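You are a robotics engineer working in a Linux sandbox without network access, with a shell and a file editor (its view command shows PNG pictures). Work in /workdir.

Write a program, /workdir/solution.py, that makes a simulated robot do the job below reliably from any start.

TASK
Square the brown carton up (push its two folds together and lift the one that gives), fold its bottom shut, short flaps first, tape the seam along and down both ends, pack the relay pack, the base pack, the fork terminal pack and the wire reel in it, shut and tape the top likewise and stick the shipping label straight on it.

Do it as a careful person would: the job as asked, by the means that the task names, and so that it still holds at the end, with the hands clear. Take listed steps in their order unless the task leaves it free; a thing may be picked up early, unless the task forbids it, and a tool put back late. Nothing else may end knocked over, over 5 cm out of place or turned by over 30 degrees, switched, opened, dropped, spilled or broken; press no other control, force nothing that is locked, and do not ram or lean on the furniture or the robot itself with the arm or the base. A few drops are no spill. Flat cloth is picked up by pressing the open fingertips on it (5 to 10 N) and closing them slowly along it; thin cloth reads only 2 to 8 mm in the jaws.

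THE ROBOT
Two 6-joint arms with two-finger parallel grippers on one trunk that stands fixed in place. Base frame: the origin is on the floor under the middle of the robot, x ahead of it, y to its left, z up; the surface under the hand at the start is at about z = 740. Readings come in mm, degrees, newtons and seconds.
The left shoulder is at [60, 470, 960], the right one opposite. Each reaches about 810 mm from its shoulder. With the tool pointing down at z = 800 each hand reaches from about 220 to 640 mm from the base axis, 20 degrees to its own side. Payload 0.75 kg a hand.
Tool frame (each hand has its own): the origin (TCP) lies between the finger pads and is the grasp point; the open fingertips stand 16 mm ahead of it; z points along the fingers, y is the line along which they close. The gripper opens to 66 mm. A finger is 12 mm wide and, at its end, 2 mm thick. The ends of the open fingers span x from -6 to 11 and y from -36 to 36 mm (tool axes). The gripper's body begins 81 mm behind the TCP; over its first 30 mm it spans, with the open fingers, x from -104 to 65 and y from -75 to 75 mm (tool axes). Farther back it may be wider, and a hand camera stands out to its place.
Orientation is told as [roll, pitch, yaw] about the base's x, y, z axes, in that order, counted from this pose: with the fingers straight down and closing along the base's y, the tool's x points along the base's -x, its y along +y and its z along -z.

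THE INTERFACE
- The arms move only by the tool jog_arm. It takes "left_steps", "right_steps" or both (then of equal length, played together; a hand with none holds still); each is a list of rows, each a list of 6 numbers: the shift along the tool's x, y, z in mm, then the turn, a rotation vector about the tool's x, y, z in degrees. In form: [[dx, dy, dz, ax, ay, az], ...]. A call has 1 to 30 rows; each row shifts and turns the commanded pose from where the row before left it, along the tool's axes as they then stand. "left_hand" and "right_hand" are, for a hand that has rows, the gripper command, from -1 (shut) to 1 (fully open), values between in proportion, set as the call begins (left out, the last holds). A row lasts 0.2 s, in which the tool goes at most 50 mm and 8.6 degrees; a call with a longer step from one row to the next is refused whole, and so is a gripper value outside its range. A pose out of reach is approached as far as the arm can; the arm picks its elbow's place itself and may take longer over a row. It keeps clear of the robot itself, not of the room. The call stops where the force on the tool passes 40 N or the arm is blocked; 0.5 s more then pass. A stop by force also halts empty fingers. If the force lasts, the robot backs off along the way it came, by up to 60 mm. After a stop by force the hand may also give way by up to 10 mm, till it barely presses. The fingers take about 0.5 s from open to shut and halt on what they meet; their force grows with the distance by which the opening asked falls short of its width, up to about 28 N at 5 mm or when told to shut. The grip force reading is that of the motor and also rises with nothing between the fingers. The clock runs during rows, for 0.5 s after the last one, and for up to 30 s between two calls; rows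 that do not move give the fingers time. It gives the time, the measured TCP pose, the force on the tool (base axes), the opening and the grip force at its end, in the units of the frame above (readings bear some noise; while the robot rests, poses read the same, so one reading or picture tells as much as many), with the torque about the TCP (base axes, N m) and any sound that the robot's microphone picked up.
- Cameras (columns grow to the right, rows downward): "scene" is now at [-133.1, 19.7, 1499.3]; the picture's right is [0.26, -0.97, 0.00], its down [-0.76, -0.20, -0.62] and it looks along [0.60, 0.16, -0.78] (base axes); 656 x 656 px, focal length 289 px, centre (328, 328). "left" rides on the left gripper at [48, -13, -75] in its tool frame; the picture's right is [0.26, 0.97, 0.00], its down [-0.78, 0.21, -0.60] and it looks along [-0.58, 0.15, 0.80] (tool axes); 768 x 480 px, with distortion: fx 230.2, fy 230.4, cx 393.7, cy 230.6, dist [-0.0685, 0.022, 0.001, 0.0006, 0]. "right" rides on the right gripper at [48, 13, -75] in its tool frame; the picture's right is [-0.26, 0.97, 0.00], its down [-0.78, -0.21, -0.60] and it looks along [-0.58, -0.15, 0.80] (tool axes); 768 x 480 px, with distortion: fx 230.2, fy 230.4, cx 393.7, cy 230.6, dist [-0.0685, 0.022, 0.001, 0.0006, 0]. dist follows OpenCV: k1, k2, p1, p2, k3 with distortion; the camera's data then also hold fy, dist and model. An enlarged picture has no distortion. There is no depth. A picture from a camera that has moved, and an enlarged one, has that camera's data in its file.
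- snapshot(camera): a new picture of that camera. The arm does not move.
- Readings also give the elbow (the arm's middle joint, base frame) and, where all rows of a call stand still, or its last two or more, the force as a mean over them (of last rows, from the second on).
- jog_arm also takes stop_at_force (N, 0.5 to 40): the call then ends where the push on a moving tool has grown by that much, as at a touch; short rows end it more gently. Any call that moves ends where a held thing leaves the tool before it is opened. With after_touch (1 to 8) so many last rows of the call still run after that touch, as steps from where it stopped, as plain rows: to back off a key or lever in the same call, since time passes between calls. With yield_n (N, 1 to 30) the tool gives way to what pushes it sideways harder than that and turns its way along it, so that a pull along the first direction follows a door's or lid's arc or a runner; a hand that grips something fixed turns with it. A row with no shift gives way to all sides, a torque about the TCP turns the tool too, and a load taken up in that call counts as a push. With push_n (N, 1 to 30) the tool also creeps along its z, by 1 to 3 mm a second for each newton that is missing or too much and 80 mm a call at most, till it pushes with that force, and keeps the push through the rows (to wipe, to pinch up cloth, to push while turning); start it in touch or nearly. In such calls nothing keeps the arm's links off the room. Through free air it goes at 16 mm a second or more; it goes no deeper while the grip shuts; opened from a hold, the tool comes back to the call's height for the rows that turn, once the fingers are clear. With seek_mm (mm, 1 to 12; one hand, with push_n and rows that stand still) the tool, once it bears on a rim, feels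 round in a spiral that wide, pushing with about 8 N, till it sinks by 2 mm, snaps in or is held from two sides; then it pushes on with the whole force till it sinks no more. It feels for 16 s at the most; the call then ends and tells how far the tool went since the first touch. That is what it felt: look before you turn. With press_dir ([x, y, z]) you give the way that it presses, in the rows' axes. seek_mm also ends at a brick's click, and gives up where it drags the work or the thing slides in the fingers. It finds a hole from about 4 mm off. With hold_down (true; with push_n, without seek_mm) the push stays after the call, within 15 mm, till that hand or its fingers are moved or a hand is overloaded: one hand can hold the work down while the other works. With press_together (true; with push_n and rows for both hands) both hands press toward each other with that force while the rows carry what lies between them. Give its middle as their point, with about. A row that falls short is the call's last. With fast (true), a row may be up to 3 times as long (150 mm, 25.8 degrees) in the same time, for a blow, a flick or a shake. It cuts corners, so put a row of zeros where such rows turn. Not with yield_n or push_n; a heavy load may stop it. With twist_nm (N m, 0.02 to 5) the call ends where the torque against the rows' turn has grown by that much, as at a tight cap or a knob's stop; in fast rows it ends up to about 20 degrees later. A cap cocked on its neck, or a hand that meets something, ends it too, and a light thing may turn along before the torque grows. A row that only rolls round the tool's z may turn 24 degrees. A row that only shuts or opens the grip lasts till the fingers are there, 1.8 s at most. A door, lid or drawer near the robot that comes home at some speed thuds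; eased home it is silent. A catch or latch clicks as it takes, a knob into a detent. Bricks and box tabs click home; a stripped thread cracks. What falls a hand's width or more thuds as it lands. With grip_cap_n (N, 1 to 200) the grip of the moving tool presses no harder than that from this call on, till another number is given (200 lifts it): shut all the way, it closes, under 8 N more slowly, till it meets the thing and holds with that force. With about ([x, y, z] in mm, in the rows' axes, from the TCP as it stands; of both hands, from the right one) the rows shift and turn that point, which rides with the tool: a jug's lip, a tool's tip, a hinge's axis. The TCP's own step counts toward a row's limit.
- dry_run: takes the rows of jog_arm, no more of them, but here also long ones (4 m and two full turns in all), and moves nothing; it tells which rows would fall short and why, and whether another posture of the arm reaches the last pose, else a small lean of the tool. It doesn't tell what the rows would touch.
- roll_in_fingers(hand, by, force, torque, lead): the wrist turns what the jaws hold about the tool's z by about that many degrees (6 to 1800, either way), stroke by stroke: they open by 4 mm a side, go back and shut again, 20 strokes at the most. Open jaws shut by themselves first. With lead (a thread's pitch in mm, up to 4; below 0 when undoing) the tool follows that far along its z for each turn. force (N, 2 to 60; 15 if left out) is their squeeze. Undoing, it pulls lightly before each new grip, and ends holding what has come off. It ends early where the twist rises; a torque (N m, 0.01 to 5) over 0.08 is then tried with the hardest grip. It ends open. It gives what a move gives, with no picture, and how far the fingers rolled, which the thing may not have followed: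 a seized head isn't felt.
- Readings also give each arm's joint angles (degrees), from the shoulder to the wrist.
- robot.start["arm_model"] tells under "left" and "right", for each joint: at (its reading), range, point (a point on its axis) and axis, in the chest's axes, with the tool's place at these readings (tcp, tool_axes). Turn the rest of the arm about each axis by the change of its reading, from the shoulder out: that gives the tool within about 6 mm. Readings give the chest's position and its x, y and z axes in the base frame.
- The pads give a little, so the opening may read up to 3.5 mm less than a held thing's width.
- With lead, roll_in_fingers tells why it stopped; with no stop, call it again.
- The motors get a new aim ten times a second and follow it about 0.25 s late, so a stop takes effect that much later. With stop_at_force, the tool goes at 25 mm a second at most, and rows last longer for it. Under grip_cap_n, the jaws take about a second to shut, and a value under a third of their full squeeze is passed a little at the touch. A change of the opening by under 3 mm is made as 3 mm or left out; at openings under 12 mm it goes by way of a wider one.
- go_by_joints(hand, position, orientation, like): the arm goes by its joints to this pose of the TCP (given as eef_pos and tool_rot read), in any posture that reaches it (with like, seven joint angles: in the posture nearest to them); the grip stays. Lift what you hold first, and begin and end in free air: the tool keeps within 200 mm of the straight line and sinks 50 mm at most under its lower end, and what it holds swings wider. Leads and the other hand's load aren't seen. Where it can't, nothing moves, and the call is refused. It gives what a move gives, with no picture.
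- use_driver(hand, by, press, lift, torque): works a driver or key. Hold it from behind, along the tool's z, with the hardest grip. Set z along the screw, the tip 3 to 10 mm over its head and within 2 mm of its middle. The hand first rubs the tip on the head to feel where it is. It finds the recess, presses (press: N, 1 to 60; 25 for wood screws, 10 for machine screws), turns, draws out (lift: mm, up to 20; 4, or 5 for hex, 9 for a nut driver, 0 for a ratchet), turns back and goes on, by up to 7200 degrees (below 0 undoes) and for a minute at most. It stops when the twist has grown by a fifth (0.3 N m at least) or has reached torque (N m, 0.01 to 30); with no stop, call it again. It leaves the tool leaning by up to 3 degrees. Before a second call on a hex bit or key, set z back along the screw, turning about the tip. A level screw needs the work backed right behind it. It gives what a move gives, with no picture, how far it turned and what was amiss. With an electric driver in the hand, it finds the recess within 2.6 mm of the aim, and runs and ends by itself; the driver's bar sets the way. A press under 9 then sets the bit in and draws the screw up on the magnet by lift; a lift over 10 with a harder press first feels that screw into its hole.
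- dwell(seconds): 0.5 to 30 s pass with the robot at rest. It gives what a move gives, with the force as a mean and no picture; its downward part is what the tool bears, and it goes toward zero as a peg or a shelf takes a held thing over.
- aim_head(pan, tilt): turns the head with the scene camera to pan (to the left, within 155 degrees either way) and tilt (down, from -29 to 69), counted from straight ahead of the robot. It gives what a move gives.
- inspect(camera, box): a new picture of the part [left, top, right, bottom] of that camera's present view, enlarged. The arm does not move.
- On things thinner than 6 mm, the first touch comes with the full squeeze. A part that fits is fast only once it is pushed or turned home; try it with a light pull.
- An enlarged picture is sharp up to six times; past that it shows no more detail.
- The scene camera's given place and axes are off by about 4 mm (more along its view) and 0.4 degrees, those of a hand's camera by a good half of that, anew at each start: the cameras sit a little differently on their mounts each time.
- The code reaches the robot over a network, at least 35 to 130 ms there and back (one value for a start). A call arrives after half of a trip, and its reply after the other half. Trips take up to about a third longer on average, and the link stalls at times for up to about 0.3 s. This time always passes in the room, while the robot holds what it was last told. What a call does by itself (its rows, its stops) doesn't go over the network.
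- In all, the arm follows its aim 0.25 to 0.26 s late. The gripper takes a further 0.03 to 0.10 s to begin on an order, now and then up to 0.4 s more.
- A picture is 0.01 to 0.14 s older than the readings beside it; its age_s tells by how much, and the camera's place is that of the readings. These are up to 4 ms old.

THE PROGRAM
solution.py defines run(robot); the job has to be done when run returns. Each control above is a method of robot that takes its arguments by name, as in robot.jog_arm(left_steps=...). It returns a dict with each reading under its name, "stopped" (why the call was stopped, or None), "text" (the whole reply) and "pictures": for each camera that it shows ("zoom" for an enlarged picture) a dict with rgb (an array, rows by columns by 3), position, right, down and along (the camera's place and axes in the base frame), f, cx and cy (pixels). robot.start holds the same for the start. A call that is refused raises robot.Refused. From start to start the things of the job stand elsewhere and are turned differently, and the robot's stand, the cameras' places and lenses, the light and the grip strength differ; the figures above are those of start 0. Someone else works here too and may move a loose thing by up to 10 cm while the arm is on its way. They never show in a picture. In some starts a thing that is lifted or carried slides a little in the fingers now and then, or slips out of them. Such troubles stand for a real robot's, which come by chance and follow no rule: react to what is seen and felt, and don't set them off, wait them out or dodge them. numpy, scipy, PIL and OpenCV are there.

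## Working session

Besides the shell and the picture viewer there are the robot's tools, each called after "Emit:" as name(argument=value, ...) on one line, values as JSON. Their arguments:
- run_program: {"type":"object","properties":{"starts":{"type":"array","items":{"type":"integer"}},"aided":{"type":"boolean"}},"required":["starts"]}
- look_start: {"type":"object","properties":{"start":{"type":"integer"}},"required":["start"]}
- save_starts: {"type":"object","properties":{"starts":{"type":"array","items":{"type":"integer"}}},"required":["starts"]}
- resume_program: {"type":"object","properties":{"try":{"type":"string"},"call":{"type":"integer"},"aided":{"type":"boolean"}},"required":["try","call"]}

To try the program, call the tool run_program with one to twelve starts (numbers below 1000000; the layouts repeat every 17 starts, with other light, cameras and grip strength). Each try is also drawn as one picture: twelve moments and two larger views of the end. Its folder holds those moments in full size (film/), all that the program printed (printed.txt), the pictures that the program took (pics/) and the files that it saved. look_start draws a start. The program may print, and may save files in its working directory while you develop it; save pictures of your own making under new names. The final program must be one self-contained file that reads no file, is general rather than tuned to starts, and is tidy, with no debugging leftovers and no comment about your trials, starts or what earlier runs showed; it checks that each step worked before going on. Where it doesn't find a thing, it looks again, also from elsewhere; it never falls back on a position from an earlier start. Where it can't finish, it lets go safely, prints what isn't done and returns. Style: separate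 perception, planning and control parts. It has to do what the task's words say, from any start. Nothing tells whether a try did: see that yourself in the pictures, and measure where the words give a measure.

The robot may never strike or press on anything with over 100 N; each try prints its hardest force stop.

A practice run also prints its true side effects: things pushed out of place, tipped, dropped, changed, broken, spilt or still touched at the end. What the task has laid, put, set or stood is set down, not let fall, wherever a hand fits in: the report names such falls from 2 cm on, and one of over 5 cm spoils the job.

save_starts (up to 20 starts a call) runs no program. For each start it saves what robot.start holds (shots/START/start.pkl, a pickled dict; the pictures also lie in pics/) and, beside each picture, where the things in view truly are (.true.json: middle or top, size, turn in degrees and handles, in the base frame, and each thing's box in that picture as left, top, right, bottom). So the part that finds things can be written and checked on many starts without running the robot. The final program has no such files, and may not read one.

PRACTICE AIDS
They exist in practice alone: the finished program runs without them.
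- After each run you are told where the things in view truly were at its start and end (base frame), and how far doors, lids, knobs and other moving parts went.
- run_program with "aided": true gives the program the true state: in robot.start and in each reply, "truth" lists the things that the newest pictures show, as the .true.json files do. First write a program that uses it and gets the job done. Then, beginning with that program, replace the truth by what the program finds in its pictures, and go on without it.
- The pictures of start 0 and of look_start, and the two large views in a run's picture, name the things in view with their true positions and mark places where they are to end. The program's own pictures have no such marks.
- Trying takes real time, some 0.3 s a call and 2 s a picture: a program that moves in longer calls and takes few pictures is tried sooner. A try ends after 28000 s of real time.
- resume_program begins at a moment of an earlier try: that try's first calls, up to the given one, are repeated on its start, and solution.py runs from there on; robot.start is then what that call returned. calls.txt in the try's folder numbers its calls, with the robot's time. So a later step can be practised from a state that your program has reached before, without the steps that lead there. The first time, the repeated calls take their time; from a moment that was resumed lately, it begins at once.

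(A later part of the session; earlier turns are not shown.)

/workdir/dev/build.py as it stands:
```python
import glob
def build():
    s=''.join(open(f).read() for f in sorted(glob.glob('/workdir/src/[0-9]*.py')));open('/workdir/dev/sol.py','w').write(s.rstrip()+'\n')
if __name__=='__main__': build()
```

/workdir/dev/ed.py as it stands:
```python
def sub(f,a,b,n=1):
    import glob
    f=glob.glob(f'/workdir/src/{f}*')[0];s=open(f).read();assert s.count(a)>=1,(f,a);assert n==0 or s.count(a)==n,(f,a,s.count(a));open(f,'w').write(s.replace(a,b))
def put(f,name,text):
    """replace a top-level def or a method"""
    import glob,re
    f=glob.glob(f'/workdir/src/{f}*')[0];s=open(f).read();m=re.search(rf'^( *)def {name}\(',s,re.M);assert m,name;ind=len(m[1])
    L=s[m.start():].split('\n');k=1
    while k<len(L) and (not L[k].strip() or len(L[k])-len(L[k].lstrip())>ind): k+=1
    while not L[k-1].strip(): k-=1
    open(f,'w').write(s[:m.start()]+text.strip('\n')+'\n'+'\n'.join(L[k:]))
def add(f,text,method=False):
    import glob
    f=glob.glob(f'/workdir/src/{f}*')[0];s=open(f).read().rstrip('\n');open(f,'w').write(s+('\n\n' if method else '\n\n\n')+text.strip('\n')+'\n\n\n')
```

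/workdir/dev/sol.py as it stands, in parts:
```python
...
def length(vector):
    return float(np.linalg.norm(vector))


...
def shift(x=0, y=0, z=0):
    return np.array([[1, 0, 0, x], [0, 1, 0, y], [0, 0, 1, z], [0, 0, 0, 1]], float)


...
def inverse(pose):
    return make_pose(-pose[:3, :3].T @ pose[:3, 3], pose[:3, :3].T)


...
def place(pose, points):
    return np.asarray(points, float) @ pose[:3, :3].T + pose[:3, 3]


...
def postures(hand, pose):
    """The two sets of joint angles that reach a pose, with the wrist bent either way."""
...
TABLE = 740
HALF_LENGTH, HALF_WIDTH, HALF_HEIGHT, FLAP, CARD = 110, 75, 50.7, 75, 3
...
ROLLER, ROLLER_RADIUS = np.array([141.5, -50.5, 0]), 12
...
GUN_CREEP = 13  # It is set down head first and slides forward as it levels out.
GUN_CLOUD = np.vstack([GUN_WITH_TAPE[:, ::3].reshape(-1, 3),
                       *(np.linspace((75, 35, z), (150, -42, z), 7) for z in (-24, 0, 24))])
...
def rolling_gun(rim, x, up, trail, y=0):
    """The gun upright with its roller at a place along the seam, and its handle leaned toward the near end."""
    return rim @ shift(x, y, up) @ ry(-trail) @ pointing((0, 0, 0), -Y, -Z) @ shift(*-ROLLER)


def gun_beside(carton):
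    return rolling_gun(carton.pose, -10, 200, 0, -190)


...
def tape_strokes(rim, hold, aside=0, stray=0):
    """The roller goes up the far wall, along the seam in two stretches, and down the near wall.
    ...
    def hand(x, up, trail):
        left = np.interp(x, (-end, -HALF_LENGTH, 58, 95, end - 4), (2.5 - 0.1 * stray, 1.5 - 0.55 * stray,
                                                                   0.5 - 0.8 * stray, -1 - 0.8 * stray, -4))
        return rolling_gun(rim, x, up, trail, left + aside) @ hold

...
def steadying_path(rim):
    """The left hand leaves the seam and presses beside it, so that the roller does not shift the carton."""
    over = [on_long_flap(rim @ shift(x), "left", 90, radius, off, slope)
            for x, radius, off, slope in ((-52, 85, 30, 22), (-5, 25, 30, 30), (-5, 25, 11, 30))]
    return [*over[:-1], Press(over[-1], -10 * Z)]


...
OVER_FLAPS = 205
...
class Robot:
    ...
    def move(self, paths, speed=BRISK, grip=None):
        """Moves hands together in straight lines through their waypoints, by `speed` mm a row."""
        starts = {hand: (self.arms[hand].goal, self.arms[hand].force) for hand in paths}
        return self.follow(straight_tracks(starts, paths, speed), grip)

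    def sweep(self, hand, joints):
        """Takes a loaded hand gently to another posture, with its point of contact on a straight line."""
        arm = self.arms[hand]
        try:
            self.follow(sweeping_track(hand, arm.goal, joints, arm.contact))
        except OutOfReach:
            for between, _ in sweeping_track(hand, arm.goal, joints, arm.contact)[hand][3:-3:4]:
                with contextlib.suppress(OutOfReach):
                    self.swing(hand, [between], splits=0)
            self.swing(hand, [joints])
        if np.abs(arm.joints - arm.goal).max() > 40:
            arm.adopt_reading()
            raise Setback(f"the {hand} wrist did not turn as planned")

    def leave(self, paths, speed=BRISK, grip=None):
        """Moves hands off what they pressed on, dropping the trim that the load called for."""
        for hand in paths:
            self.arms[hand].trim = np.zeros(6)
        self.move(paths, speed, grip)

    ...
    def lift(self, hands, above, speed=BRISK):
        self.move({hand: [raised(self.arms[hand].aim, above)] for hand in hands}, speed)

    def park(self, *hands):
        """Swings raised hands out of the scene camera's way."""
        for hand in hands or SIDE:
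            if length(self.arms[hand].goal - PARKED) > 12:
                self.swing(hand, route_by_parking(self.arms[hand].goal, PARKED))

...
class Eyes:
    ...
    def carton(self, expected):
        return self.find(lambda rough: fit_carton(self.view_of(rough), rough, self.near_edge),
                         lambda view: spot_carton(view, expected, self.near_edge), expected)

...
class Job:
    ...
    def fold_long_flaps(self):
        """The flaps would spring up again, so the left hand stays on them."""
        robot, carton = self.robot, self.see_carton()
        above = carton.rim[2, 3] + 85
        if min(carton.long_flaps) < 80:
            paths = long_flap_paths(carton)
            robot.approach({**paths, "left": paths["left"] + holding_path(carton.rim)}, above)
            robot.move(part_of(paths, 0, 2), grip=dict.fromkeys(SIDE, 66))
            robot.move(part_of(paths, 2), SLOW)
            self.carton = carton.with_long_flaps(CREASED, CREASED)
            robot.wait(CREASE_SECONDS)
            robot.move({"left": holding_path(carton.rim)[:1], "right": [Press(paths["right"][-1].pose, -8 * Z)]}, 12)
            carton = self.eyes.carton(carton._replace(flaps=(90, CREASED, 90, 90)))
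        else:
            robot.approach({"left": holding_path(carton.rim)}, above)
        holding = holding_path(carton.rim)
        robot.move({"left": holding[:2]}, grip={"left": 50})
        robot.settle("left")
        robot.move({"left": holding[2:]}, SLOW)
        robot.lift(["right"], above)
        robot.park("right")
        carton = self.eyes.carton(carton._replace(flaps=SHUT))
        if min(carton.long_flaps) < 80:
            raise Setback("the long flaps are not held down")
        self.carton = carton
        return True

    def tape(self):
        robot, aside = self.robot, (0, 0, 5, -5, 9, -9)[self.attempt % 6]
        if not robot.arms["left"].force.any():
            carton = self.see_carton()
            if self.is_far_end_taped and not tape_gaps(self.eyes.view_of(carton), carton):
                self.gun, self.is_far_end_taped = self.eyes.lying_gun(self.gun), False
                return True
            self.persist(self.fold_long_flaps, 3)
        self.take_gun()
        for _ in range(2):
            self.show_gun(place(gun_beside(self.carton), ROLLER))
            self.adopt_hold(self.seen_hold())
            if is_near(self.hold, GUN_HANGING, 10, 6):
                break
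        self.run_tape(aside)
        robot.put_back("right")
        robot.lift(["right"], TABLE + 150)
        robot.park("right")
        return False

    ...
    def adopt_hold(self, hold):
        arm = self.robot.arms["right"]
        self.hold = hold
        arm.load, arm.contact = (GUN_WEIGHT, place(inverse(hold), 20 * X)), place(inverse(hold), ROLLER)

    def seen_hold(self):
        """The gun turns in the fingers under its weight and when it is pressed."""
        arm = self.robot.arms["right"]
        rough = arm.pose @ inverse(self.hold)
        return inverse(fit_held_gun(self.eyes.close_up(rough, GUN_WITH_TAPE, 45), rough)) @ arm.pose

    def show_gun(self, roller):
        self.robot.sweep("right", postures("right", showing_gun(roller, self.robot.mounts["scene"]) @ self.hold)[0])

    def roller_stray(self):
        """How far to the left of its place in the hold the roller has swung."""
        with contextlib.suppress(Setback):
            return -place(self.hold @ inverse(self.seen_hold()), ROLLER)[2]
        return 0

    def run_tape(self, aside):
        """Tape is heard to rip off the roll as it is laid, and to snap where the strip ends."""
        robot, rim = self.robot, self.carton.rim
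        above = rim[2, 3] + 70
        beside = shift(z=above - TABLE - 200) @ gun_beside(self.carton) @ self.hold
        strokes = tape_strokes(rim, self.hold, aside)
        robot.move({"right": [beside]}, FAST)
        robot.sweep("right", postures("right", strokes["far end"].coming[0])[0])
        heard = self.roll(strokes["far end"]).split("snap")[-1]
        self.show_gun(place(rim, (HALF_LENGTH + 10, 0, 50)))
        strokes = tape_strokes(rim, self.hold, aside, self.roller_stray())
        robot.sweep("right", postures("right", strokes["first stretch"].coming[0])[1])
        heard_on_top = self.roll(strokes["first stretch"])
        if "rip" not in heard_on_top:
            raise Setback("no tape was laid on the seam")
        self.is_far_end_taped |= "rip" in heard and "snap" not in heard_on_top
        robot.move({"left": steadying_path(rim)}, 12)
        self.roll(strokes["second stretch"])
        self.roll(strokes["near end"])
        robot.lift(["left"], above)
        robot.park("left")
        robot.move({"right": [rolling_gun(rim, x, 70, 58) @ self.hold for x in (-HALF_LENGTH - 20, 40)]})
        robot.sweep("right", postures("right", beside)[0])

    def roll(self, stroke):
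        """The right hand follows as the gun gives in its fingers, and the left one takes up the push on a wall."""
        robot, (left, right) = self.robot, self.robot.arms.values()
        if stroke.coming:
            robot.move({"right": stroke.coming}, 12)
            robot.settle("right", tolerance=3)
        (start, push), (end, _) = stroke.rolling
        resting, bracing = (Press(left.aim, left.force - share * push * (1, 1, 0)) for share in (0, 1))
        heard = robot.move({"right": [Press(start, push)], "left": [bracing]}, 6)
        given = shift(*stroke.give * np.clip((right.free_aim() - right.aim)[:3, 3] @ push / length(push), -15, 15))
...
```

```bash
cd /workdir; cat > dev/gl.py <<'E'
"""held-gun looks: est roller before look, true, fit"""
import sys,re,glob
for f in sorted(glob.glob(f'/workdir/runs/{sys.argv[1]}*/log.txt')):
    last=None;o=[]
    for l in open(f):
        m=re.search(r'rol\[([^]]*)\].*TRUE\[([^]]*)\] d(\S+) lean(\S+)',l)
        if m: last=(l.split()[0],)+m.groups()
        if 'fit tape gun in the hand' in l:
            e,t=[list(map(int,x.split())) for x in last[1:3]]
            print(f.split('/')[-2][-3:],last[0],e,'T-e',[b-a for a,b in zip(e,t)],'d',last[3],last[4],' '.join(l.split('hand')[1].split()))
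E
python3 dev/gl.py 118
```

```text
205 284 [-10, -186, 25] T-e [10, 17, -5] d 1 -6/-8 [9.8 0.4 1.6 3.9 5.3 1.2] 0.61 0.90
205 286 [-10, -186, 23] T-e [1, 4, 4] d -0 -1/-9 [ 0.6 0.8 0. -0. 0. -0.3] 0.61 0.90
205 295 [120, 1, 49] T-e [6, -21, 9] d 0 7/11 [-2.1 1.4 2.4 -2.9 -8. -0.2] 0.83 0.95
205 348 [-8, -188, 25] T-e [2, 21, -6] d 1 -7/-4 [9.8 0.5 0.9 3.9 5.6 1.1] 0.60 0.88
205 350 [-8, -188, 24] T-e [-5, 4, 4] d -0 -1/-6 [ 1.1 1. 0.3 -0.5 0. -0.2] 0.63 0.90
205 359 [117, 0, 51] T-e [1, 2, 3] d 1 -0/15 [ 0.9 1.2 2.8 0.1 -0.4 0. ] 0.74 0.89
205 572 [-9, -185, 100] T-e [5, 16, -6] d 1 -6/-6 [9.7 0.7 2.1 3.4 4.8 1.2] 0.58 0.88
205 574 [-10, -185, 97] T-e [0, 4, 4] d -0 -1/-6 [ 0.8 1.1 0.2 -0.4 0.1 -0.2] 0.59 0.87
205 583 [118, -2, 50] T-e [3, -3, 4] d 0 1/15 [ 1.7 0.4 2.3 0.5 -1.1 -1. ] 0.71 0.88
206 279 [-7, -187, 24] T-e [3, 17, -3] d 0 -6/-5 [8.4 0.4 1.8 3.2 4.9 0.8] 0.62 0.92
206 288 [118, 7, 53] T-e [-1, 0, 3] d 0 -2/12 [ 4.4 0.5 -0.2 -1.1 -1. -0.4] 0.67 0.89
206 522 [-8, -188, 96] T-e [1, 20, -3] d 0 -6/-6 [9.7 0.2 0.6 3.2 5.5 0.3] 0.61 0.90
206 524 [-8, -187, 97] T-e [-2, 3, 5] d -0 -1/-6 [ 1. 0.9 -0.2 -0.1 -0. -0.1] 0.59 0.90
206 533 [117, 2, 52] T-e [-2, 3, 1] d 1 -1/14 [ 6.4 -0. 0.5 1.4 -0.4 -0. ] 0.61 0.86
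213 281 [-9, -184, 26] T-e [10, 18, -3] d -0 -7/-8 [3.7 0.9 1. 4.3 5.2 0.2] 0.66 0.88
213 283 [-12, -187, 23] T-e [4, 7, 0] d -1 -2/-9 [ 0.7 1.3 0.4 -0.6 0. -0.1] 0.68 0.94
213 292 [119, 2, 53] T-e [5, 2, -6] d 0 -1/12 [ 7.2 0.3 1.5 -0.7 -0.9 -0.2] 0.73 0.89
213 498 [-8, -187, 96] T-e [6, 18, -2] d -0 -6/-6 [2.8 1.6 1.3 2.7 5.2 0.3] 0.72 0.91
213 507 [116, 1, 50] T-e [-1, 6, -10] d -0 -2/15 [16.3 -2.5 0.8 0.2 0.4 -4.9] 0.62 0.86
214 265 [-9, -186, 22] T-e [-3, 16, -4] d 0 -5/-2 [6.4 0.7 0.2 2.5 4.4 0.2] 0.60 0.91
214 275 [123, 10, 51] T-e [0, 10, -3] d 2 -5/15 [6.3 0.5 0.4 1.2 2. 0.9] 0.69 0.86
214 488 [-11, -186, 99] T-e [5, 16, -4] d 1 -5/-5 [ 5.3 0.7 -0.3 2.9 4.7 0. ] 0.60 0.90
214 498 [120, 3, 49] T-e [5, 1, -3] d 1 -0/14 [ 6.2 0.2 0.5 0.3 -0.6 0.2] 0.69 0.88
215 265 [-7, -187, 24] T-e [10, 15, -2] d 1 -6/-15 [5.2 1.2 2.1 2.8 5.1 0.4] 0.72 0.91
215 274 [119, 0, 50] T-e [2, 2, 0] d 1 -1/7 [ 5.4 0.8 -0.1 0.2 -0.4 -0.3] 0.74 0.88
215 483 [-9, -185, 100] T-e [2, 18, -2] d 0 -6/-6 [4.8 0.6 1. 4.1 5.9 0.4] 0.61 0.88
215 485 [-11, -187, 98] T-e [0, 4, 2] d 0 -2/-7 [ 1. 0.8 -0.3 -0.3 0.1 -0.2] 0.61 0.89
215 494 [118, 2, 50] T-e [-1, 6, 1] d 2 -2/14 [ 6. -0.7 -0.5 1.1 0.7 -1.5] 0.69 0.86
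216 295 [-10, -187, 26] T-e [4, 14, 1] d 0 -6/-10 [2.7 0.8 2.8 3.2 4.8 0.4] 0.59 0.92
216 303 [115, 5, 55] T-e [-1, 3, 0] d 1 -1/12 [ 4.2 0.2 -0.5 1.1 -0.6 -0. ] 0.65 0.87
216 540 [-9, -185, 100] T-e [3, 16, 0] d 1 -7/-6 [4.1 0.9 1.2 0.7 5.5 0.3] 0.58 0.86
216 549 [116, 1, 51] T-e [-2, 3, 1] d 1 -1/15 [ 7.5 -1.5 -0.5 1.8 0.6 -3. ] 0.46 0.78
217 298 [-9, -187, 23] T-e [4, 13, -3] d 0 -5/-4 [4.5 0.8 4.5 3.5 4.9 0.5] 0.63 0.92
217 300 [-9, -188, 23] T-e [-1, 4, 0] d -0 -1/-5 [ 2.1 1.2 -0.1 -1.2 0. -0.4] 0.64 0.93
217 309 [119, 7, 55] T-e [2, 3, -1] d 1 -2/14 [ 3.4 1. 0.7 -0.1 -0.6 0.3] 0.75 0.90
217 518 [-10, -187, 99] T-e [3, 14, -4] d 1 -5/-3 [4.8 0.9 4.7 3.4 4.8 0.4] 0.64 0.92
217 527 [119, 2, 51] T-e [1, 4, -3] d 1 -1/15 [ 6.2 0.1 -0. -0.2 0.1 0. ] 0.68 0.88
218 284 [-7, -188, 25] T-e [8, 20, -7] d 1 -6/-13 [11.7 -0.1 -0.8 3.8 5.4 1. ] 0.73 0.90
218 286 [-11, -187, 25] T-e [-2, 7, 4] d -0 -2/-15 [ 0.5 1.1 -0.4 -0.6 0.1 -0.2] 0.73 0.95
218 294 [119, 3, 56] T-e [2, 3, 3] d 1 -1/7 [ 1.5 1.1 0.1 -0.1 -0.1 -0.2] 0.68 0.89
218 500 [-9, -186, 99] T-e [4, 16, -6] d 1 -5/-4 [9.9 0.3 1.1 3.1 4.6 1. ] 0.71 0.90
218 509 [117, 2, 50] T-e [0, 0, 3] d -0 -0/16 [ 1.7 0.4 0.5 0.6 -0.8 -0.2] 0.69 0.88
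219 261 [-9, -187, 26] T-e [10, 18, -5] d 1 -6/-9 [ 8.1 0.7 -0.2 3.6 4.9 1.1] 0.63 0.91
219 263 [-8, -188, 24] T-e [2, 4, 3] d -0 -1/-10 [ 0.4 1.1 -0.1 -0.1 -0.1 -0.1] 0.66 0.93
219 272 [120, 0, 51] T-e [4, 3, 2] d 1 -0/12 [ 2.5 1.1 1.4 -0.2 -0.6 0.3] 0.74 0.89
219 475 [-9, -184, 100] T-e [8, 18, -3] d 1 -6/-6 [ 6.6 0.7 -0.2 4. 5.2 1.1] 0.63 0.90
219 477 [-11, -185, 98] T-e [0, 5, 3] d -0 -2/-7 [ 0.7 1.4 -0.4 -1.1 0.1 -0.1] 0.65 0.94
219 486 [117, 4, 52] T-e [-2, 5, -5] d 1 -1/15 [11.2 -1.6 1.1 1.5 0.3 -2.1] 0.74 0.89
220 295 [-7, -186, 24] T-e [10, 28, -4] d 0 -8/-13 [ 8.6 0. -4.5 4.1 7. 0.2] 0.61 0.87
220 297 [-11, -186, 24] T-e [2, 5, 2] d -0 -2/-14 [ 0.9 0.7 0.1 0.1 -0.1 -0.2] 0.61 0.90
220 308 [117, 0, 55] T-e [8, 1, -2] d 2 -0/8 [ 3.6 0.7 -0.3 -0.5 -1.2 0.2] 0.70 0.87
220 521 [-9, -187, 98] T-e [5, 16, -3] d 1 -5/-10 [ 5.7 0.7 -0.4 3.1 4.6 0.8] 0.60 0.87
220 531 [120, 1, 48] T-e [-3, 7, -12] d -0 -2/12 [18.6 -3.4 -0.7 0.6 1.1 -5.4] 0.66 0.88
220 600 [-9, -187, 98] T-e [6, 28, -4] d 1 -7/-10 [ 7.5 0.4 -4.7 3.9 7.2 0.5] 0.62 0.89
220 602 [-9, -187, 97] T-e [-2, 3, 3] d -0 -1/-11 [-0.3 0.6 -0. 0. 0. 0. ] 0.60 0.89
227 297 [-10, -187, 27] T-e [3, 16, -3] d 1 -6/-0 [6.9 0.8 2.2 3.5 5.2 0.6] 0.63 0.91
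227 299 [-12, -186, 26] T-e [-1, 3, 2] d -0 -2/-1 [ 1.6 1.2 0. -0.6 -0. -0.2] 0.65 0.94
227 308 [118, 9, 49] T-e [0, 3, 1] d 1 -3/16 [ 3.8 0.4 0.2 0.3 -0. -0.2] 0.72 0.87
227 527 [-7, -188, 99] T-e [3, 20, -4] d 1 -7/-3 [7.6 0.6 0.9 4. 6.1 0.6] 0.64 0.88
227 529 [-9, -188, 96] T-e [-2, 5, 3] d -0 -2/-4 [ 1.4 0.9 -0.1 -0.2 -0. -0.3] 0.62 0.90
227 538 [118, 1, 48] T-e [-1, 6, -5] d 1 -1/16 [11.7 -1.2 -0. 0.4 -0.1 -1.8] 0.68 0.86
```

```bash
cd /workdir; cat src/10_geometry.py | sed -n 1,229p; cat src/40_planning.py
```

```text
"""Squares up a flat carton, shuts and tapes its bottom, packs it, shuts and tapes its top and labels it.

Lengths are in mm, angles in degrees, forces in N. Poses are 4 x 4 matrices in the base frame;
the pose of a hand is that of the point between its fingertips, with the tool's axes.
"""
import contextlib
import functools
import itertools
import math
import re
from collections import namedtuple

import cv2
import numpy as np
from scipy.spatial.transform import Rotation

# ----------------------------------------------------------------------------------------------
# Geometry
# ----------------------------------------------------------------------------------------------

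X, Y, Z = np.eye(3)


def sin(angle):
    return math.sin(math.radians(angle))


def cos(angle):
    return math.cos(math.radians(angle))


def bearing(y, x):
    return math.degrees(math.atan2(y, x))


def wrap(angle, period=360):
    return (angle + period / 2) % period - period / 2


def length(vector):
    return float(np.linalg.norm(vector))


def unit(vector):
    return np.asarray(vector, float) / length(vector)


def shift(x=0, y=0, z=0):
    return np.array([[1, 0, 0, x], [0, 1, 0, y], [0, 0, 1, z], [0, 0, 0, 1]], float)


def rx(angle):
    c, s = cos(angle), sin(angle)
    return np.array([[1, 0, 0, 0], [0, c, -s, 0], [0, s, c, 0], [0, 0, 0, 1]])


def ry(angle):
    c, s = cos(angle), sin(angle)
    return np.array([[c, 0, s, 0], [0, 1, 0, 0], [-s, 0, c, 0], [0, 0, 0, 1]])


def rz(angle):
    c, s = cos(angle), sin(angle)
    return np.array([[c, -s, 0, 0], [s, c, 0, 0], [0, 0, 1, 0], [0, 0, 0, 1]])


def make_pose(position, axes):
    pose = shift(*position)
    pose[:3, :3] = axes
    return pose


def from_step(step):
    """The pose that a shift and a rotation vector stand for."""
    return make_pose(step[:3], cv2.Rodrigues(np.radians(np.asarray(step[3:], float)))[0])


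def step_between(start, end):
    """The shift and rotation vector, in the axes of one pose, that lead to another."""
    change = inverse(start) @ end
    return np.r_[change[:3, 3], Rotation.from_matrix(change[:3, :3]).as_rotvec(degrees=True)]


def inverse(pose):
    return make_pose(-pose[:3, :3].T @ pose[:3, 3], pose[:3, :3].T)


def blend(start, end, share):
    return start @ from_step(step_between(start, end) * share)


def place(pose, points):
    return np.asarray(points, float) @ pose[:3, :3].T + pose[:3, 3]


def yaw_of(pose):
    return bearing(pose[1, 0], pose[0, 0])


def is_near(pose, other, distance, angle):
    step = step_between(pose, other)
    return length(step[:3]) < distance and length(step[3:]) < angle


def pointing(position, along, camera_side):
    """A hand pose whose fingers point along one direction, with its camera toward another."""
    z = unit(along)
    x = unit(np.asarray(camera_side, float) - z * np.dot(camera_side, z))
    return make_pose(position, np.column_stack([x, np.cross(z, x), z]))


def block(xs, ys, zs):
    return np.array(list(itertools.product(xs, ys, zs)), float)


def drum(x, y, radius, zs, sides=24):
    turns = np.arange(sides) * 360 / sides
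    return np.array([(x + radius * cos(a), y + radius * sin(a), z) for z in zs for a in turns])


def shape_of(*bodies):
    """Stacks convex bodies, each given by its corners, into one array."""
    most = max(len(body) for body in bodies)
    return np.array([np.resize(body, (most, 3)) for body in bodies])


# ----------------------------------------------------------------------------------------------
# Arm kinematics
# ----------------------------------------------------------------------------------------------

SIDE = {"left": 1, "right": -1}
SHOULDER = {hand: np.array([60.0, 470 * side, 960]) for hand, side in SIDE.items()}
JOINT_SIGN = {"left": np.array([-1, 1, 1, -1, 1, -1]), "right": np.ones(6)}
JOINT_LOW = np.array([-175, -104, 2, -175, -105, -175])
JOINT_HIGH = np.array([175, 70, 178, 175, 126, 175])
ELBOW_OFFSET, UPPER_ARM, FOREARM, HAND_LENGTH = 59.55, 300, 300, 215.8
TIPS_FROM_TCP = shift(z=16)
REACH = 588
LINK_WEIGHT = 7.8


def other_hand(hand):
    return "right" if hand == "left" else "left"


def joint_frames(hand, joints):
    q = joints * JOINT_SIGN[hand]
    links = [shift(*SHOULDER[hand]) @ rz(q[0]), ry(q[1]), shift(ELBOW_OFFSET, 0, UPPER_ARM) @ ry(q[2]),
             shift(z=FOREARM) @ rz(q[3]), ry(q[4]), shift(z=HAND_LENGTH) @ rz(q[5])]
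    return list(itertools.accumulate(links, np.matmul))


def hand_pose(hand, joints):
    return joint_frames(hand, joints)[-1]


def joint_axes(hand, frames):
    return np.array([frame[:3, axis] for frame, axis in zip(frames, (2, 1, 1, 2, 1, 2))]) * JOINT_SIGN[hand][:, None]


def lever_arms(hand, joints, point):
    """For each joint, the motion of a point of the hand in m per radian."""
    frames = joint_frames(hand, joints)
    point = place(frames[-1], point)
    return np.cross(joint_axes(hand, frames), [point - frame[:3, 3] for frame in frames]) / 1000


def weight_torques(hand, joints):
    """The torque in N m that the arm's own weight puts on each joint."""
    frames = joint_frames(hand, joints)
    centres = np.array([place(frames[link], (0, 0, along)) for link, along in ((1, 210), (2, 180), (5, -126))])
    levers = [(centres[first:] - frame[:3, 3]).sum(0) for frame, first in zip(frames, (0, 0, 1, 2, 2, 2))]
    return -LINK_WEIGHT * np.cross(joint_axes(hand, frames), levers)[:, 2] / 1000


def wrist_from_shoulder(hand, pose):
    return pose[:3, 3] - HAND_LENGTH * pose[:3, 2] - SHOULDER[hand]


def spare_reach(hand, pose):
    return REACH - length(wrist_from_shoulder(hand, pose))


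def within_reach(hand, pose):
    """The pose, leaned about its fingertips toward the shoulder as far as is needed to reach it."""
    if spare_reach(hand, pose) >= 0:
        return pose
    tips = pose[:3, 3] - SHOULDER[hand]
    allowed = (tips @ tips + HAND_LENGTH ** 2 - REACH ** 2) / (2 * HAND_LENGTH * length(tips))
    if allowed > 1:
        raise Setback(f"a place is beyond the reach of the {hand} hand")
    local = pose[:3, :3].T @ unit(tips)
    lean = math.degrees(math.acos(local[2]) - math.acos(allowed))
    return pose @ from_step(np.r_[0, 0, 0, unit(np.cross(Z, local)) * lean])


def postures(hand, pose):
    """The two sets of joint angles that reach a pose, with the wrist bent either way."""
    pose = within_reach(hand, pose)
    wrist = wrist_from_shoulder(hand, pose)
    upper, kink = math.hypot(ELBOW_OFFSET, UPPER_ARM), bearing(ELBOW_OFFSET, UPPER_ARM)
    bend = math.degrees(math.acos((wrist @ wrist - upper ** 2 - FOREARM ** 2) / (2 * upper * FOREARM)))
    waist = bearing(wrist[1], wrist[0])
    shoulder = (bearing(length(wrist[:2]), wrist[2]) - kink
                - bearing(FOREARM * sin(bend), upper + FOREARM * cos(bend)))
    rest = (rz(waist) @ ry(shoulder + bend + kink)).T @ pose
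    pitch = math.degrees(math.acos(min(1, max(-1, rest[2, 2]))))
    return [JOINT_SIGN[hand] * (waist, shoulder, bend + kink, bearing(s * rest[1, 2], s * rest[0, 2]),
                                s * pitch, bearing(s * rest[2, 1], -s * rest[2, 0])) for s in (1, -1)]


def nearest_posture(hand, pose, joints):
    changes = [wrap(posture - joints) for posture in postures(hand, pose)]
    return joints + min(changes, key=length)


def joint_margin(joints):
    """How far the joints are from their ends; a degree of the shoulder counts threefold, as it moves the hand most."""
    return np.min(np.minimum(joints - JOINT_LOW, JOINT_HIGH - joints) * (1, 3, 1, 1, 1, 1))


class Setback(Exception):
    """A step did not go as planned."""


class OutOfReach(Setback):
    """An arm could not take up a pose."""


# ----------------------------------------------------------------------------------------------
# Planning: motion
# ----------------------------------------------------------------------------------------------

Press = namedtuple("Press", "pose force")


def pose_of(waypoint):
    return waypoint.pose if isinstance(waypoint, Press) else waypoint


def force_of(waypoint):
    return np.asarray(waypoint.force, float) if isinstance(waypoint, Press) else np.zeros(3)


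def lowest_point(pose):
    return place(pose, HAND_BODY)[:, 2].min()


def raised(pose, height):
    return shift(z=max(0, height - lowest_point(pose))) @ pose


def corrected(paths, errors):
    """Paths that allow for how much too high each hand was felt to read."""
    return {hand: [Press(shift(z=errors[hand]) @ pose_of(waypoint), force_of(waypoint)) for waypoint in path]
            for hand, path in paths.items()}


def rows_needed(start, end, speed, turn):
    step = step_between(start, end)
    return max(1, math.ceil(length(step[:3]) / speed), math.ceil(length(step[3:]) / turn))


def padded(paths):
    most = max(map(len, paths.values()))
    return {hand: list(path) + [path[-1]] * (most - len(path)) for hand, path in paths.items()}


def smoothed(tracks):
    """Splits rows in which a joint goes far, eases into the end and drops the starting point."""
    result = {hand: [] for hand in tracks}
    count = max(map(len, tracks.values()))
    for row in range(1, count):
        widest = max(np.abs(track[row][0] - track[row - 1][0]).max() for track in tracks.values())
        shares = np.linspace(0, 1, math.ceil(widest / 12 + 1e-6) + 1)
        if row == count - 1:
            shares = np.insert(shares, -1, 1 - 0.3 * shares[1])
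        for hand, track in tracks.items():
            result[hand] += [tuple(before + (after - before) * share
                                   for before, after in zip(track[row - 1], track[row])) for share in shares[1:]]
    return result


def straight_tracks(starts, paths, speed):
    """Joint angles and forces, row by row, that take hands straight from waypoint to waypoint."""
    tracks = {hand: [start] for hand, start in starts.items()}
    for waypoints in zip(*padded(paths).values()):
        legs = {hand: (hand_pose(hand, tracks[hand][-1][0]), within_reach(hand, pose_of(waypoint)))
                for hand, waypoint in zip(paths, waypoints)}
        forces = {hand: (tracks[hand][-1][1], force_of(waypoint)) for hand, waypoint in zip(paths, waypoints)}
        rows = max(*(rows_needed(*leg, speed, min(7, 2 + speed / 3)) for leg in legs.values()),
                   *(math.ceil(length(after - before) / 3) for before, after in forces.values()))
        for hand, share in itertools.product(paths, np.arange(1, rows + 1) / rows):
            joints = nearest_posture(hand, blend(*legs[hand], share), tracks[hand][-1][0])
            if joint_margin(joints) < min(5, joint_margin(starts[hand][0])):
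                raise Setback(f"a joint of the {hand} arm would reach its end")
            tracks[hand].append((joints, forces[hand][0] * (1 - share) + forces[hand][1] * share))
    return smoothed(tracks)


def sweeping_track(hand, start, end, point):
    """The wrist's joints turn evenly, also through the stretched wrist, while a point of the hand goes straight."""
    ends = [place(hand_pose(hand, joints), point) for joints in (start, end)]
    rows = math.ceil(max(np.abs(end - start).max() / 5, length(ends[1] - ends[0]) / 25)) + 2
    track = []
    for joints, wanted in zip(np.linspace(start, end, rows), np.linspace(*ends, rows)):
        for _ in range(8):
            levers, miss = lever_arms(hand, joints, point)[:3], wanted - place(hand_pose(hand, joints), point)
            joints[:3] += np.degrees(np.linalg.solve(levers @ levers.T + 0.002 * np.eye(3), levers @ miss / 1000))
        track.append((joints, np.zeros(3)))
    return smoothed({hand: track})


def split_long_rows(paths):
    """Divides rows that are longer than the robot allows, for all hands alike."""
    result = {hand: path[:1] for hand, path in paths.items()}
    for row in range(1, max(map(len, paths.values()))):
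        parts = max(rows_needed(path[row - 1], path[row], 49, 8.5) for path in paths.values())
        for hand, path in paths.items():
            result[hand] += [blend(path[row - 1], path[row], (part + 1) / parts) for part in range(parts)]
    return result


def path_margin(hand, joints, path):
    """How near the joints come to their ends on a path that is begun in a posture."""
    margin = joint_margin(joints)
    for start, end in itertools.pairwise(map(pose_of, path)):
        rows = rows_needed(start, end, 30, 10)
        for row in range(rows):
            joints = nearest_posture(hand, blend(start, end, (row + 1) / rows), joints)
            margin = min(margin, joint_margin(joints))
    return margin


def best_posture(hand, path):
    return max(postures(hand, pose_of(path[0])), key=lambda joints: min(15, path_margin(hand, joints, path)))


def route_by_parking(start, end):
    """A route that turns the wrist only in the parked place."""
    route = [start, np.r_[PARKED[:3], start[3:]], np.r_[PARKED[:3], end[3:]], end]
    return [joints for before, joints in itertools.pairwise(route) if length(joints - before) > 0.1]


def route_between(hand, start, end, above):
    """A route in the joints that keeps the hand up."""
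    heights = [lowest_point(hand_pose(hand, joints)) for joints in np.linspace(start, end, 16)]
    if min(heights) > min(above, heights[0], heights[-1]) - 10 and start[4] * end[4] > 0 and abs(end - start)[3] < 130:
        return [end]
    return route_by_parking(start, end)


def viewing_postures(hand, mount, target, count):
    """Postures, as unlike each other as may be, in which a hand's camera sees a point past the fingers."""
    sight = mount[:3, :3] @ (0, -sin(20), cos(20))
    eye = inverse(pointing(mount[:3, 3], sight, X))
    options = []
    for x, y, z, roll in itertools.product((220, 330, 440), (20, 170, 320), (1000, 1130), range(0, 360, 30)):
        position = np.array([x, y * SIDE[hand], z])
        pose = pointing(position, target - position, -X) @ rz(roll) @ eye
        body = place(pose, HAND_BODY)
        if 10 < spare_reach(hand, pose) < 300 and body[:, 2].min() > 900 and body[:, 0].max() < 540:
            options += [joints for joints in postures(hand, pose)
                        if joint_margin(joints) > 15 and abs(joints[4]) > 20 and 290 < length(target - position) < 620]
    chosen = [min(options, key=lambda joints: length(joints - PARKED))]
    weights = np.array([3, 2, 2, 1, 1, 1])
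    while len(chosen) < count:
        chosen.append(max(options, key=lambda joints: min(length((joints - other) * weights) for other in chosen)))
    return sorted(chosen, key=lambda joints: (joints[4] < 0, joints[3]))
```

```bash
cd /workdir; cat > /tmp/e1.py <<'E'
import sys;sys.path.insert(0,'/workdir/dev')
from ed import *
sub('60','if min(carton.long_flaps) < 80:','if min(carton.long_flaps) < 70:',2)
sub('46','''(2.5 - 0.1 * stray, 1.5 - 0.55 * stray,
                                                                   0.5 - 0.8 * stray, -1 - 0.8 * stray, -4))''','''(-0.1 * stray, -1.5 - 0.55 * stray,
                                                                   -2 - 0.8 * stray, -3.5 - 0.8 * stray, -4.5))''')
sub('50','''            with contextlib.suppress(OutOfReach):
                self.leave({hand: [shift(z=max(1, TABLE + OVER_FLAPS - place(arm.aim, arm.contact)[2])) @ arm.aim]})
''','''            clear = TABLE + OVER_FLAPS + length(arm.contact) / 4
            with contextlib.suppress(OutOfReach):
                self.leave({hand: [shift(z=max(1, clear - place(arm.aim, arm.contact)[2])) @ arm.aim]})
''')
put('60','roller_stray','''
    def roller_drift(self):
        """How far the roller has sunk, and swung to the left, from its place in the hold, as seen over the far end."""
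        self.show_gun(place(self.carton.rim, (HALF_LENGTH + 10, 0, 50)))
        with contextlib.suppress(Setback):
            sunk, _, right = place(self.hold @ inverse(self.seen_hold()), ROLLER) - ROLLER
            return sunk - ROLLER_OVERSEEN, -right
        return 0, 0
''')
put('60','run_tape','''
    def run_tape(self, aside):
        """A gun that has slid in the fingers lays no tape, so it is then taken back to be gripped anew."""
        robot, rim = self.robot, self.carton.rim
        beside = shift(z=rim[2, 3] + 70 - TABLE - 200) @ gun_beside(self.carton) @ self.hold
        robot.move({"right": [beside]})
        if length(self.roller_drift()) < 14 + 4 * self.attempt:
            self.lay_strip(aside)
            robot.move({"right": [rolling_gun(rim, 40, 70, 58) @ self.hold]})
        robot.sweep("right", postures("right", beside)[0])

    def lay_strip(self, aside):
        """Tape is heard to rip off the roll as it is laid, and to snap where the strip ends."""
        robot, rim = self.robot, self.carton.rim
        far_end = tape_strokes(rim, self.hold, aside)["far end"]
        robot.sweep("right", postures("right", far_end.coming[0])[0])
        heard = self.roll(far_end).split("snap")[-1]
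        sunk, stray = self.roller_drift()
        self.adopt_hold(shift(-sunk) @ self.hold)
        strokes = tape_strokes(rim, self.hold, aside, stray)
        robot.sweep("right", postures("right", strokes["first stretch"].coming[0])[1])
        heard_on_top = self.roll(strokes["first stretch"])
        if "rip" not in heard_on_top:
            robot.move({"right": strokes["first stretch"].coming})
            return
        self.is_far_end_taped |= "rip" in heard and "snap" not in heard_on_top
        robot.move({"left": steadying_path(rim)}, 12)
        self.roll(strokes["second stretch"])
        self.roll(strokes["near end"])
        robot.lift(["left"], rim[2, 3] + 70)
        robot.park("left")
        robot.move({"right": [rolling_gun(rim, -HALF_LENGTH - 20, 70, 58) @ self.hold]})
''')
sub('46','GUN_CLOUD =','ROLLER_OVERSEEN = 4  # From steeply above, the roller seems this much lower than it is.\nGUN_CLOUD =')
E
python3 /tmp/e1.py; python3 dev/build.py; python3 dev/lint.py; grep -n "OVER_FLAPS =" src/*.py; cat src/42_room.py src/48_places.py; cat dev/fake.py
```

```text
2414 lines
src/47_packing.py:11:OVER_FLAPS = 205
# ----------------------------------------------------------------------------------------------
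# Planning: room on the table
# ----------------------------------------------------------------------------------------------

def fixtures(bench, label, gun):
    """Boxes around what has to stay where it is."""
    gun = gun @ shift(z=-GUN_HEIGHT)
    return [Thing(label @ shift(26), (118, 120, FEEDER_HEIGHT)),
            Thing(label, (LABEL_LENGTH, LABEL_WIDTH, FEEDER_HEIGHT)),
            Thing(gun @ shift(34, 10), (96, 104, 58)), Thing(gun @ shift(0, -33), (308, 58, 54)),
            Thing(on_table(bench.far + 50, 0, 0), (100, 900, 320)), Thing(on_table(22, 0, 0, 45), (300, 1200, 48))]


def gaps(points, things):
    """The distance from each point to the nearest thing, below 0 inside one."""
    nearest = np.full(np.shape(points)[:-1], 1000.0)
    for pose, size in things:
        beyond = np.abs(place(inverse(pose), points) - size[2] / 2 * Z) - np.divide(size, 2)
        nearest = np.minimum(nearest, np.linalg.norm(np.maximum(beyond, 0), axis=-1) + np.minimum(beyond.max(-1), 0))
    return nearest


def lattice(*spans, spacing=22):
    return block(*(np.linspace(low, high, math.ceil(abs(high - low) / spacing) + 1) for low, high in spans))


FLAT_CLOUD = lattice((-127, 127), (-261, 111), (8, 8), spacing=12)


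def box_cloud(size):
    return lattice((-size[0] / 2, size[0] / 2), (-size[1] / 2, size[1] / 2), (0, size[2]))


@functools.cache
def hand_cloud(opening):
    fingers = [block((-6 - 0.18 * back, 11 + 0.14 * back), (-1, 1), (-back,)) * (1, opening / 2 + 3 + 0.4 * back, 1)
               for back in range(0, 97, 16)]
    return np.vstack([*fingers, lattice((-25, 25), (-75, 75), (-97, -97), spacing=50), HAND_BODY[4:],
                      block((-78, -52, 45), (-22, 22), (-103,))])


def poses_along(path, spacing=25):
    path = list(map(pose_of, path))
    return path[:1] + [blend(start, end, share) for start, end in itertools.pairwise(path)
                       for share in np.linspace(0, 1, rows_needed(start, end, spacing, 15) + 1)[1:]]


def clearance(poses, cloud, things):
    return gaps(np.array([place(pose, cloud) for pose in poses]), things).min()


def item_hold(thing, spin, lean, tilt=0):
    """A hand's pose on an item, in the item's frame: leaned about the line of closing, and tilted across it."""
    height = max(thing.size[2] - 4, 24 + 33 * sin(abs(tilt)) / 2)
    return shift(z=height) @ rz(spin) @ rx(tilt) @ ry(180 + lean) @ TIPS_FROM_TCP


def way_in(pose):
    return [shift(z=15) @ pose @ shift(z=-45), pose @ shift(z=-30), pose]


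def item_grasps(hand, thing, obstacles, leans=(0, -15, 15, -30, 30, -45, 45), tilts=(0, -10, 10, -20, 20)):
    """The ways for a hand to take an item, as (cost, spin, lean, tilt), the best first."""
    spins = range(0, 360, 30 if thing.size[0] == thing.size[1] else 180)
    options = []
    for spin, lean, tilt in itertools.product(spins, leans, tilts):
        pose = thing.pose @ item_hold(thing, spin, lean, tilt)
        if spare_reach(hand, shift(z=10) @ pose) > 0 and max(map(joint_margin, postures(hand, pose))) > 12:
            room = min(clearance(way_in(pose), hand_cloud(66), obstacles), lowest_point(pose) - TABLE + 6)
            options.append((abs(lean) / 15 + abs(tilt) / 5 + max(0, 7 - room), spin, lean, tilt))
    return sorted(option for option in options if option[0] < 14)


def aside_merit(x, inner_edge):
    return np.minimum(inner_edge, 290) - 0.04 * x - 2 * np.maximum(0, x - 590)


def places_aside(thing, bench, obstacles):
    """Free places for an item, with room for the fingers, as (merit, pose), the farthest out of the way first."""
    cloud = np.vstack([box_cloud(thing.size), block((-12, 12), (-44, 44), (25,))])
    grid = block(np.arange(bench.near + 36, 600, 6), np.arange(bench.left - 38, -60, -4), (0,))
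    options = []
    for yaw in (0, 90):
        half = np.abs(place(rz(yaw), np.divide(thing.size, 2)))
        spots = grid[(grid[:, 0] - half[0] > bench.near + 14) & (grid[:, 1] + half[1] < bench.left - 12)]
        spots = spots[gaps(spots[:, None] + place(on_table(0, 0, yaw), cloud), obstacles).min(1) > 12]
        options += [(aside_merit(x, y - half[1]) - yaw / 9 - y / 100, x, y, yaw) for x, y, _ in spots]
    return [(merit, on_table(*spot)) for merit, *spot in sorted(options, reverse=True)]


def carrying_way(thing, goal, obstacles):
    """The lowest way for an item to another place that clears what stands between."""
    for height in (18, 58, 95):
        way = [shift(z=height) @ thing.pose, shift(z=height) @ goal]
        if clearance(poses_along(way), box_cloud(np.add(thing.size, (0, 30, 0))), obstacles) > 12:
            break
    return way + [shift(z=8) @ goal, goal]


def sliding_path(hand, thing, hold, obstacles):
    """An item that is held askew would slip if it were lifted, so it is first slid into easier reach."""
    cloud = box_cloud(np.add(thing.size, (0, 30, 0)))
    room = min(8, clearance([thing.pose], cloud, obstacles) - 1)
    goals = [shift(*offset) @ thing.pose for offset in block(range(-60, 1, 10), range(-60, 61, 10), (0,))]
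    goals = [goal for goal in goals if clearance(poses_along([thing.pose, goal]), cloud, obstacles) > room]
    goal = max(goals, key=lambda goal: spare_reach(hand, goal @ hold))
    return [blend(thing.pose, goal, share) @ hold for share in (0, 0.5, 1)]


def plan_setting_aside(thing, bench, others, fixed):
    """The hand, grasp and way that get an item further out of the carton's way, or None if it is well placed."""
    obstacles = others + fixed
    finger_room = [Thing(other.pose, (20, 76, 30)) for other in others]
    needed = aside_merit(thing.pose[0, 3], place(thing.pose, box_cloud(thing.size))[:, 1].min()) + 16
    places = [(merit, goal @ rz(turn)) for merit, goal in places_aside(thing, bench, obstacles + finger_room)
              if merit > needed for turn in (0, 180)]
    if not places:
        return None
    grasps = sorted((cost + 2.5 * (hand == "right"), hand, *angles)
                    for hand in SIDE for cost, *angles in item_grasps(hand, thing, obstacles)[:6])
    if grasps and abs(grasps[0][-1]) > 10:
        hand, hold = grasps[0][1], item_hold(thing, *grasps[0][2:])
        return hand, thing.pose @ hold, sliding_path(hand, thing, hold, obstacles)
    plans = []
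    for cost, hand, spin, lean, tilt in grasps:
        grasp, hold = thing.pose @ item_hold(thing, spin, lean, tilt), item_hold(thing, spin // 180 * 180, lean)
        held = Thing(thing.pose @ rz(spin % 180), thing.size)
        goals = (option for option in places if hand == grasps[0][1] and spare_reach(hand, option[1] @ hold) > 12)
        for merit, goal in itertools.islice(goals, 4):
            path = [pose @ hold for pose in carrying_way(held, goal, obstacles)]
            if path_margin(hand, best_posture(hand, [grasp, *path]), [grasp, *path]) > 10:
                tight = max(0, 10 - clearance(poses_along(path), hand_cloud(66), fixed))
                turn = length(step_between(grasp, path[-1])[3:])
                plans.append((merit - 5 * cost - tight - turn / 60, hand, grasp, path))
    if not plans and needed < 160:
        raise Setback("no hand can take an item out of the way")
    return max(plans, key=lambda plan: plan[0])[1:] if plans else None


def dragging_way(start, goal, obstacles):
    """The flat carton's way to its place, by the detour that keeps it clearest of other things."""
    def cost(way):
        tightness = [max(0, 20 - clearance([pose], FLAT_CLOUD, obstacles)) for pose in poses_along(way, 10)]
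        return np.square(tightness).sum() + len(tightness)

    first, last = (np.r_[pose[:2, 3], yaw_of(pose)] for pose in (start, goal))
    detours = [first + (last - first) * shares - retreat
               for retreat in ((0, 0, 0), (15, 50, 0)) for shares in block((0.5, 1, 0), (0.5, 0.2, 0.8), (0.5, 1, 0))]
    return min(([start, on_table(*detour), goal] for detour in detours), key=cost)


# ----------------------------------------------------------------------------------------------
# Planning: where on the table each piece of work is done
# ----------------------------------------------------------------------------------------------

ORIGIN = on_table(0, 0, 0)
CARTON_CLOUD = place(ORIGIN, box_cloud(2 * (np.array([HALF_LENGTH, HALF_WIDTH, HALF_HEIGHT]) + CARD)))


def hand_poses(*paths_by_hand):
    return [(hand, pose) for paths in paths_by_hand for hand, path in paths.items() for pose in poses_along(path, 40)]


def swept(poses, below=math.inf):
    cloud = np.vstack([place(pose, hand_cloud(50)) for _, pose in poses])
    return cloud[cloud[:, 2] < TABLE + below]


def best_place(wish, leeway, clouds, obstacles, poses=(), reserved=()):
    """The place near a wished one where work that is planned about the origin has room and is in reach.

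    The work may pass through `reserved` space, but the carton is not to be left standing in it.
    """
    cloud = np.unique(np.round(np.vstack(clouds) / 6), axis=0) * 6
    pairs = [(cloud, thing) for thing in obstacles] + [(CARTON_CLOUD, thing) for thing in reserved]
    least, best = math.inf, None
    for offset in sorted(block(*leeway), key=lambda offset: length(offset * (1.5, 1, 3))):
        cost, there = length(offset * (1.5, 1, 3)), on_table(*wish + offset, -TABLE)
        if cost > least:
            break
        cost += max([0, *(-spare_reach(hand, there @ pose) for hand, pose in poses)])
        for points, thing in pairs:
            cost += max(0, 22 - clearance([there], points, [thing])) ** 2 / 4 if cost < least else 0
        if cost < least:
            least, best = cost, there @ ORIGIN
    return best


def squaring_place(bench, obstacles):
    lying = place(ORIGIN, np.vstack([lattice((-128, 128), (-262, 112), (8, 8)),
                                     lattice((-128, 128), (-245, 113), (70, 70))]))
    overbent = place(ORIGIN @ shift(y=HALF_LENGTH) @ rx(180 - WALL_OVERBEND), lattice((-126, 126), (0, 150), (0, 0)))
    coming, _, _ = standing_up_paths(Sleeve(ORIGIN, 82), Carton(ORIGIN, False, OPEN))
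    hands = swept(hand_poses(closing_in_paths(Sleeve(ORIGIN, FLAT_RISE)), lifting_paths(ORIGIN, 40), coming), 100)
    return best_place((bench.near + 115, -10, 0), (range(-40, 21, 10), range(-80, 41, 10), [0]),
                      [lying, overbent, hands], obstacles)


def standing_place(bench, obstacles):
    """A place with room for the carton to be turned round."""
    turning = place(ORIGIN, drum(0, 0, math.hypot(HALF_LENGTH, HALF_WIDTH) + 4, (0, 35, 70), 36))
    return best_place((bench.near + 100, -20, -90), (range(-16, 17, 8), range(-30, 31, 10), [0]), [turning], obstacles)


def room_for_hand(pose):
    """Boxes around the half open fingers and the gripper's body."""
    return [Thing(pose @ shift(x, 0, z), size) for x, z, size in (
        (2, -48, (32, 84, 48)), (0, -127, (50, 150, 79)), (-20, -151, (170, 44, 54)), (0, -250, (70, 70, 100)))]


def sealing_place(carton, bench, obstacles, label):
    carton = carton._replace(pose=ORIGIN)
    taping = hand_poses(*({"right": sum(stroke[:3], [])} for stroke in tape_strokes(carton.rim, GUN_HANGING).values()))
    folding = hand_poses(long_flap_paths(carton), {"left": holding_path(carton.rim)})
    gun = [place(pose @ inverse(GUN_HANGING), GUN_CLOUD) for _, pose in taping]
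    clouds = [CARTON_CLOUD, swept(taping + folding), *gun]
    reserved = []
    if carton.is_upright:
        reserved = [box for pose in peeling_path(label)[1:3] for box in room_for_hand(pose)]
    else:
        clouds.append(swept(hand_poses(turning_over_paths(carton, carton)[0]), 100))
    return best_place((bench.near + 108, -55, -21), (range(-16, 17, 8), range(-90, 61, 10), (-5, 0, 5)),
                      clouds, obstacles, taping + folding, reserved)


def packing_place(bench, fixed, items):
    carton = Carton(ORIGIN, True, OPEN)
    reaching = hand_poses(*({"left": lowering_path(name, thing, carton)[1:]} for name, thing in items.items()))
    flaps = place(flap_room(carton).pose, box_cloud(flap_room(carton).size))
    hands = swept(hand_poses(turning_over_paths(carton, carton)[2]), 100)
    over_items = [Thing(thing.pose @ shift(z=130), (130, 150, 100)) for thing in items.values()]
    return best_place((bench.near + 108, 0, 0), (range(-16, 17, 8), range(-50, 41, 10), [0]),
                      [CARTON_CLOUD, flaps, hands], fixed + list(items.values()) + over_items, reaching)




"""kinematic dry run of the whole job on all layouts"""
from ts import *
import traceback
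from multiprocessing import Pool
def one(s):
    b,label,gun,flat,items=layout(s);log={};cur=['']
    class L: start=pickle.load(open(f'/workdir/shots/{s}/start.pkl','rb'))
    job=Job(L);R=job.robot;E=job.eyes;R.mounts['scene']=shift(-133,0,1499)
    def where():
        f=sys._getframe()
        while not isinstance(f.f_locals.get('self'),Job): f=f.f_back
        return f'{cur[0]}.{f.f_code.co_name}:{f.f_lineno}'
    def note(k,v): k=where()+k;log[k]=min(log.get(k,99),round(v))
    def check(h,j):
        P=hand_pose(h,j);c=clearance([P],hand_cloud(40),job.fixed[:2]+job.fixed[4:])
        if c<8 and 'label' not in where(): note(h[0]+' clr',c)
    def follow(tracks,grip=None,starts=None,**o):
        for h,w in (grip or {}).items():
            R.arms[h].opening=max(w,21 if R.arms[h].is_holding else 3)
            if w: R.arms[h].unload()
        for h,t in tracks.items():
            a=R.arms[h];J=np.array([a.goal]+[j for j,_ in t]);a.goal,a.force=t[-1];a.read_joints=a.goal
            if sys._getframe(1).f_code.co_name=='move' and np.abs(J[:,4]).min()<9: note(h[0]+' q5',np.abs(J[:,4]).min())
            m=min(map(joint_margin,J))
            if m<10: note(h[0]+' lim',m)
            for j in J[::3]: check(h,j)
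        return 'rip'
    def swing(h,route,splits=2):
        a=R.arms[h]
        for j in route:
            for k in np.linspace(a.goal,j,8): check(h,k)
            a.goal=a.read_joints=j;a.force=np.zeros(3)
    def take(h,*a,**k): R.arms[h].taken_at=R.arms[h].goal
    R.feel_down=lambda h,z:0;R.follow,R.swing,R.take,R.wait=follow,swing,take,lambda s:0
    for a in R.arms.values(): a.goal=a.read_joints=PARKED
    job.bench,job.label,job.gun,job.sleeve,job.items=b,label,gun,Sleeve(flat,2),items
    E.item=lambda n,g,c,e:Thing(e,ITEMS[n].size);E.sleeve=E.carton=E.lying_gun=E.fed_label=lambda e:e;E.close_up=E.view_of=lambda *a:0;E.is_label_fed=lambda l:False;E.is_item_at=lambda *a:True;job.gun_home=gun
    sol.fit_held_gun=lambda v,r:r;sol.has_given=lambda *a:1;sol.tape_gaps=lambda *a:0;sol.fit_stuck_label=lambda v,c:c.rim@LABEL_PLACE
    o=''
    for i,(name,step,n) in enumerate(job.steps()):
        if not i: continue
        cur[0]=i
        try:
            for job.attempt in range(n):
                if step(): break
            else: o+=f' EXHAUSTED {name}'
        except Setback as e: o+=f' FAIL {name}: {e} '+' '.join(f'{f.name}:{f.lineno}' for f in traceback.extract_tb(e.__traceback__)[1:3]);break
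    return f'{s}{o} '+' | '.join(f'{k}={v}' for k,v in log.items())
if __name__=='__main__':
    for r in Pool(4).imap(one,[int(a) for a in sys.argv[1:]] or range(17)): print(r[:420])
```

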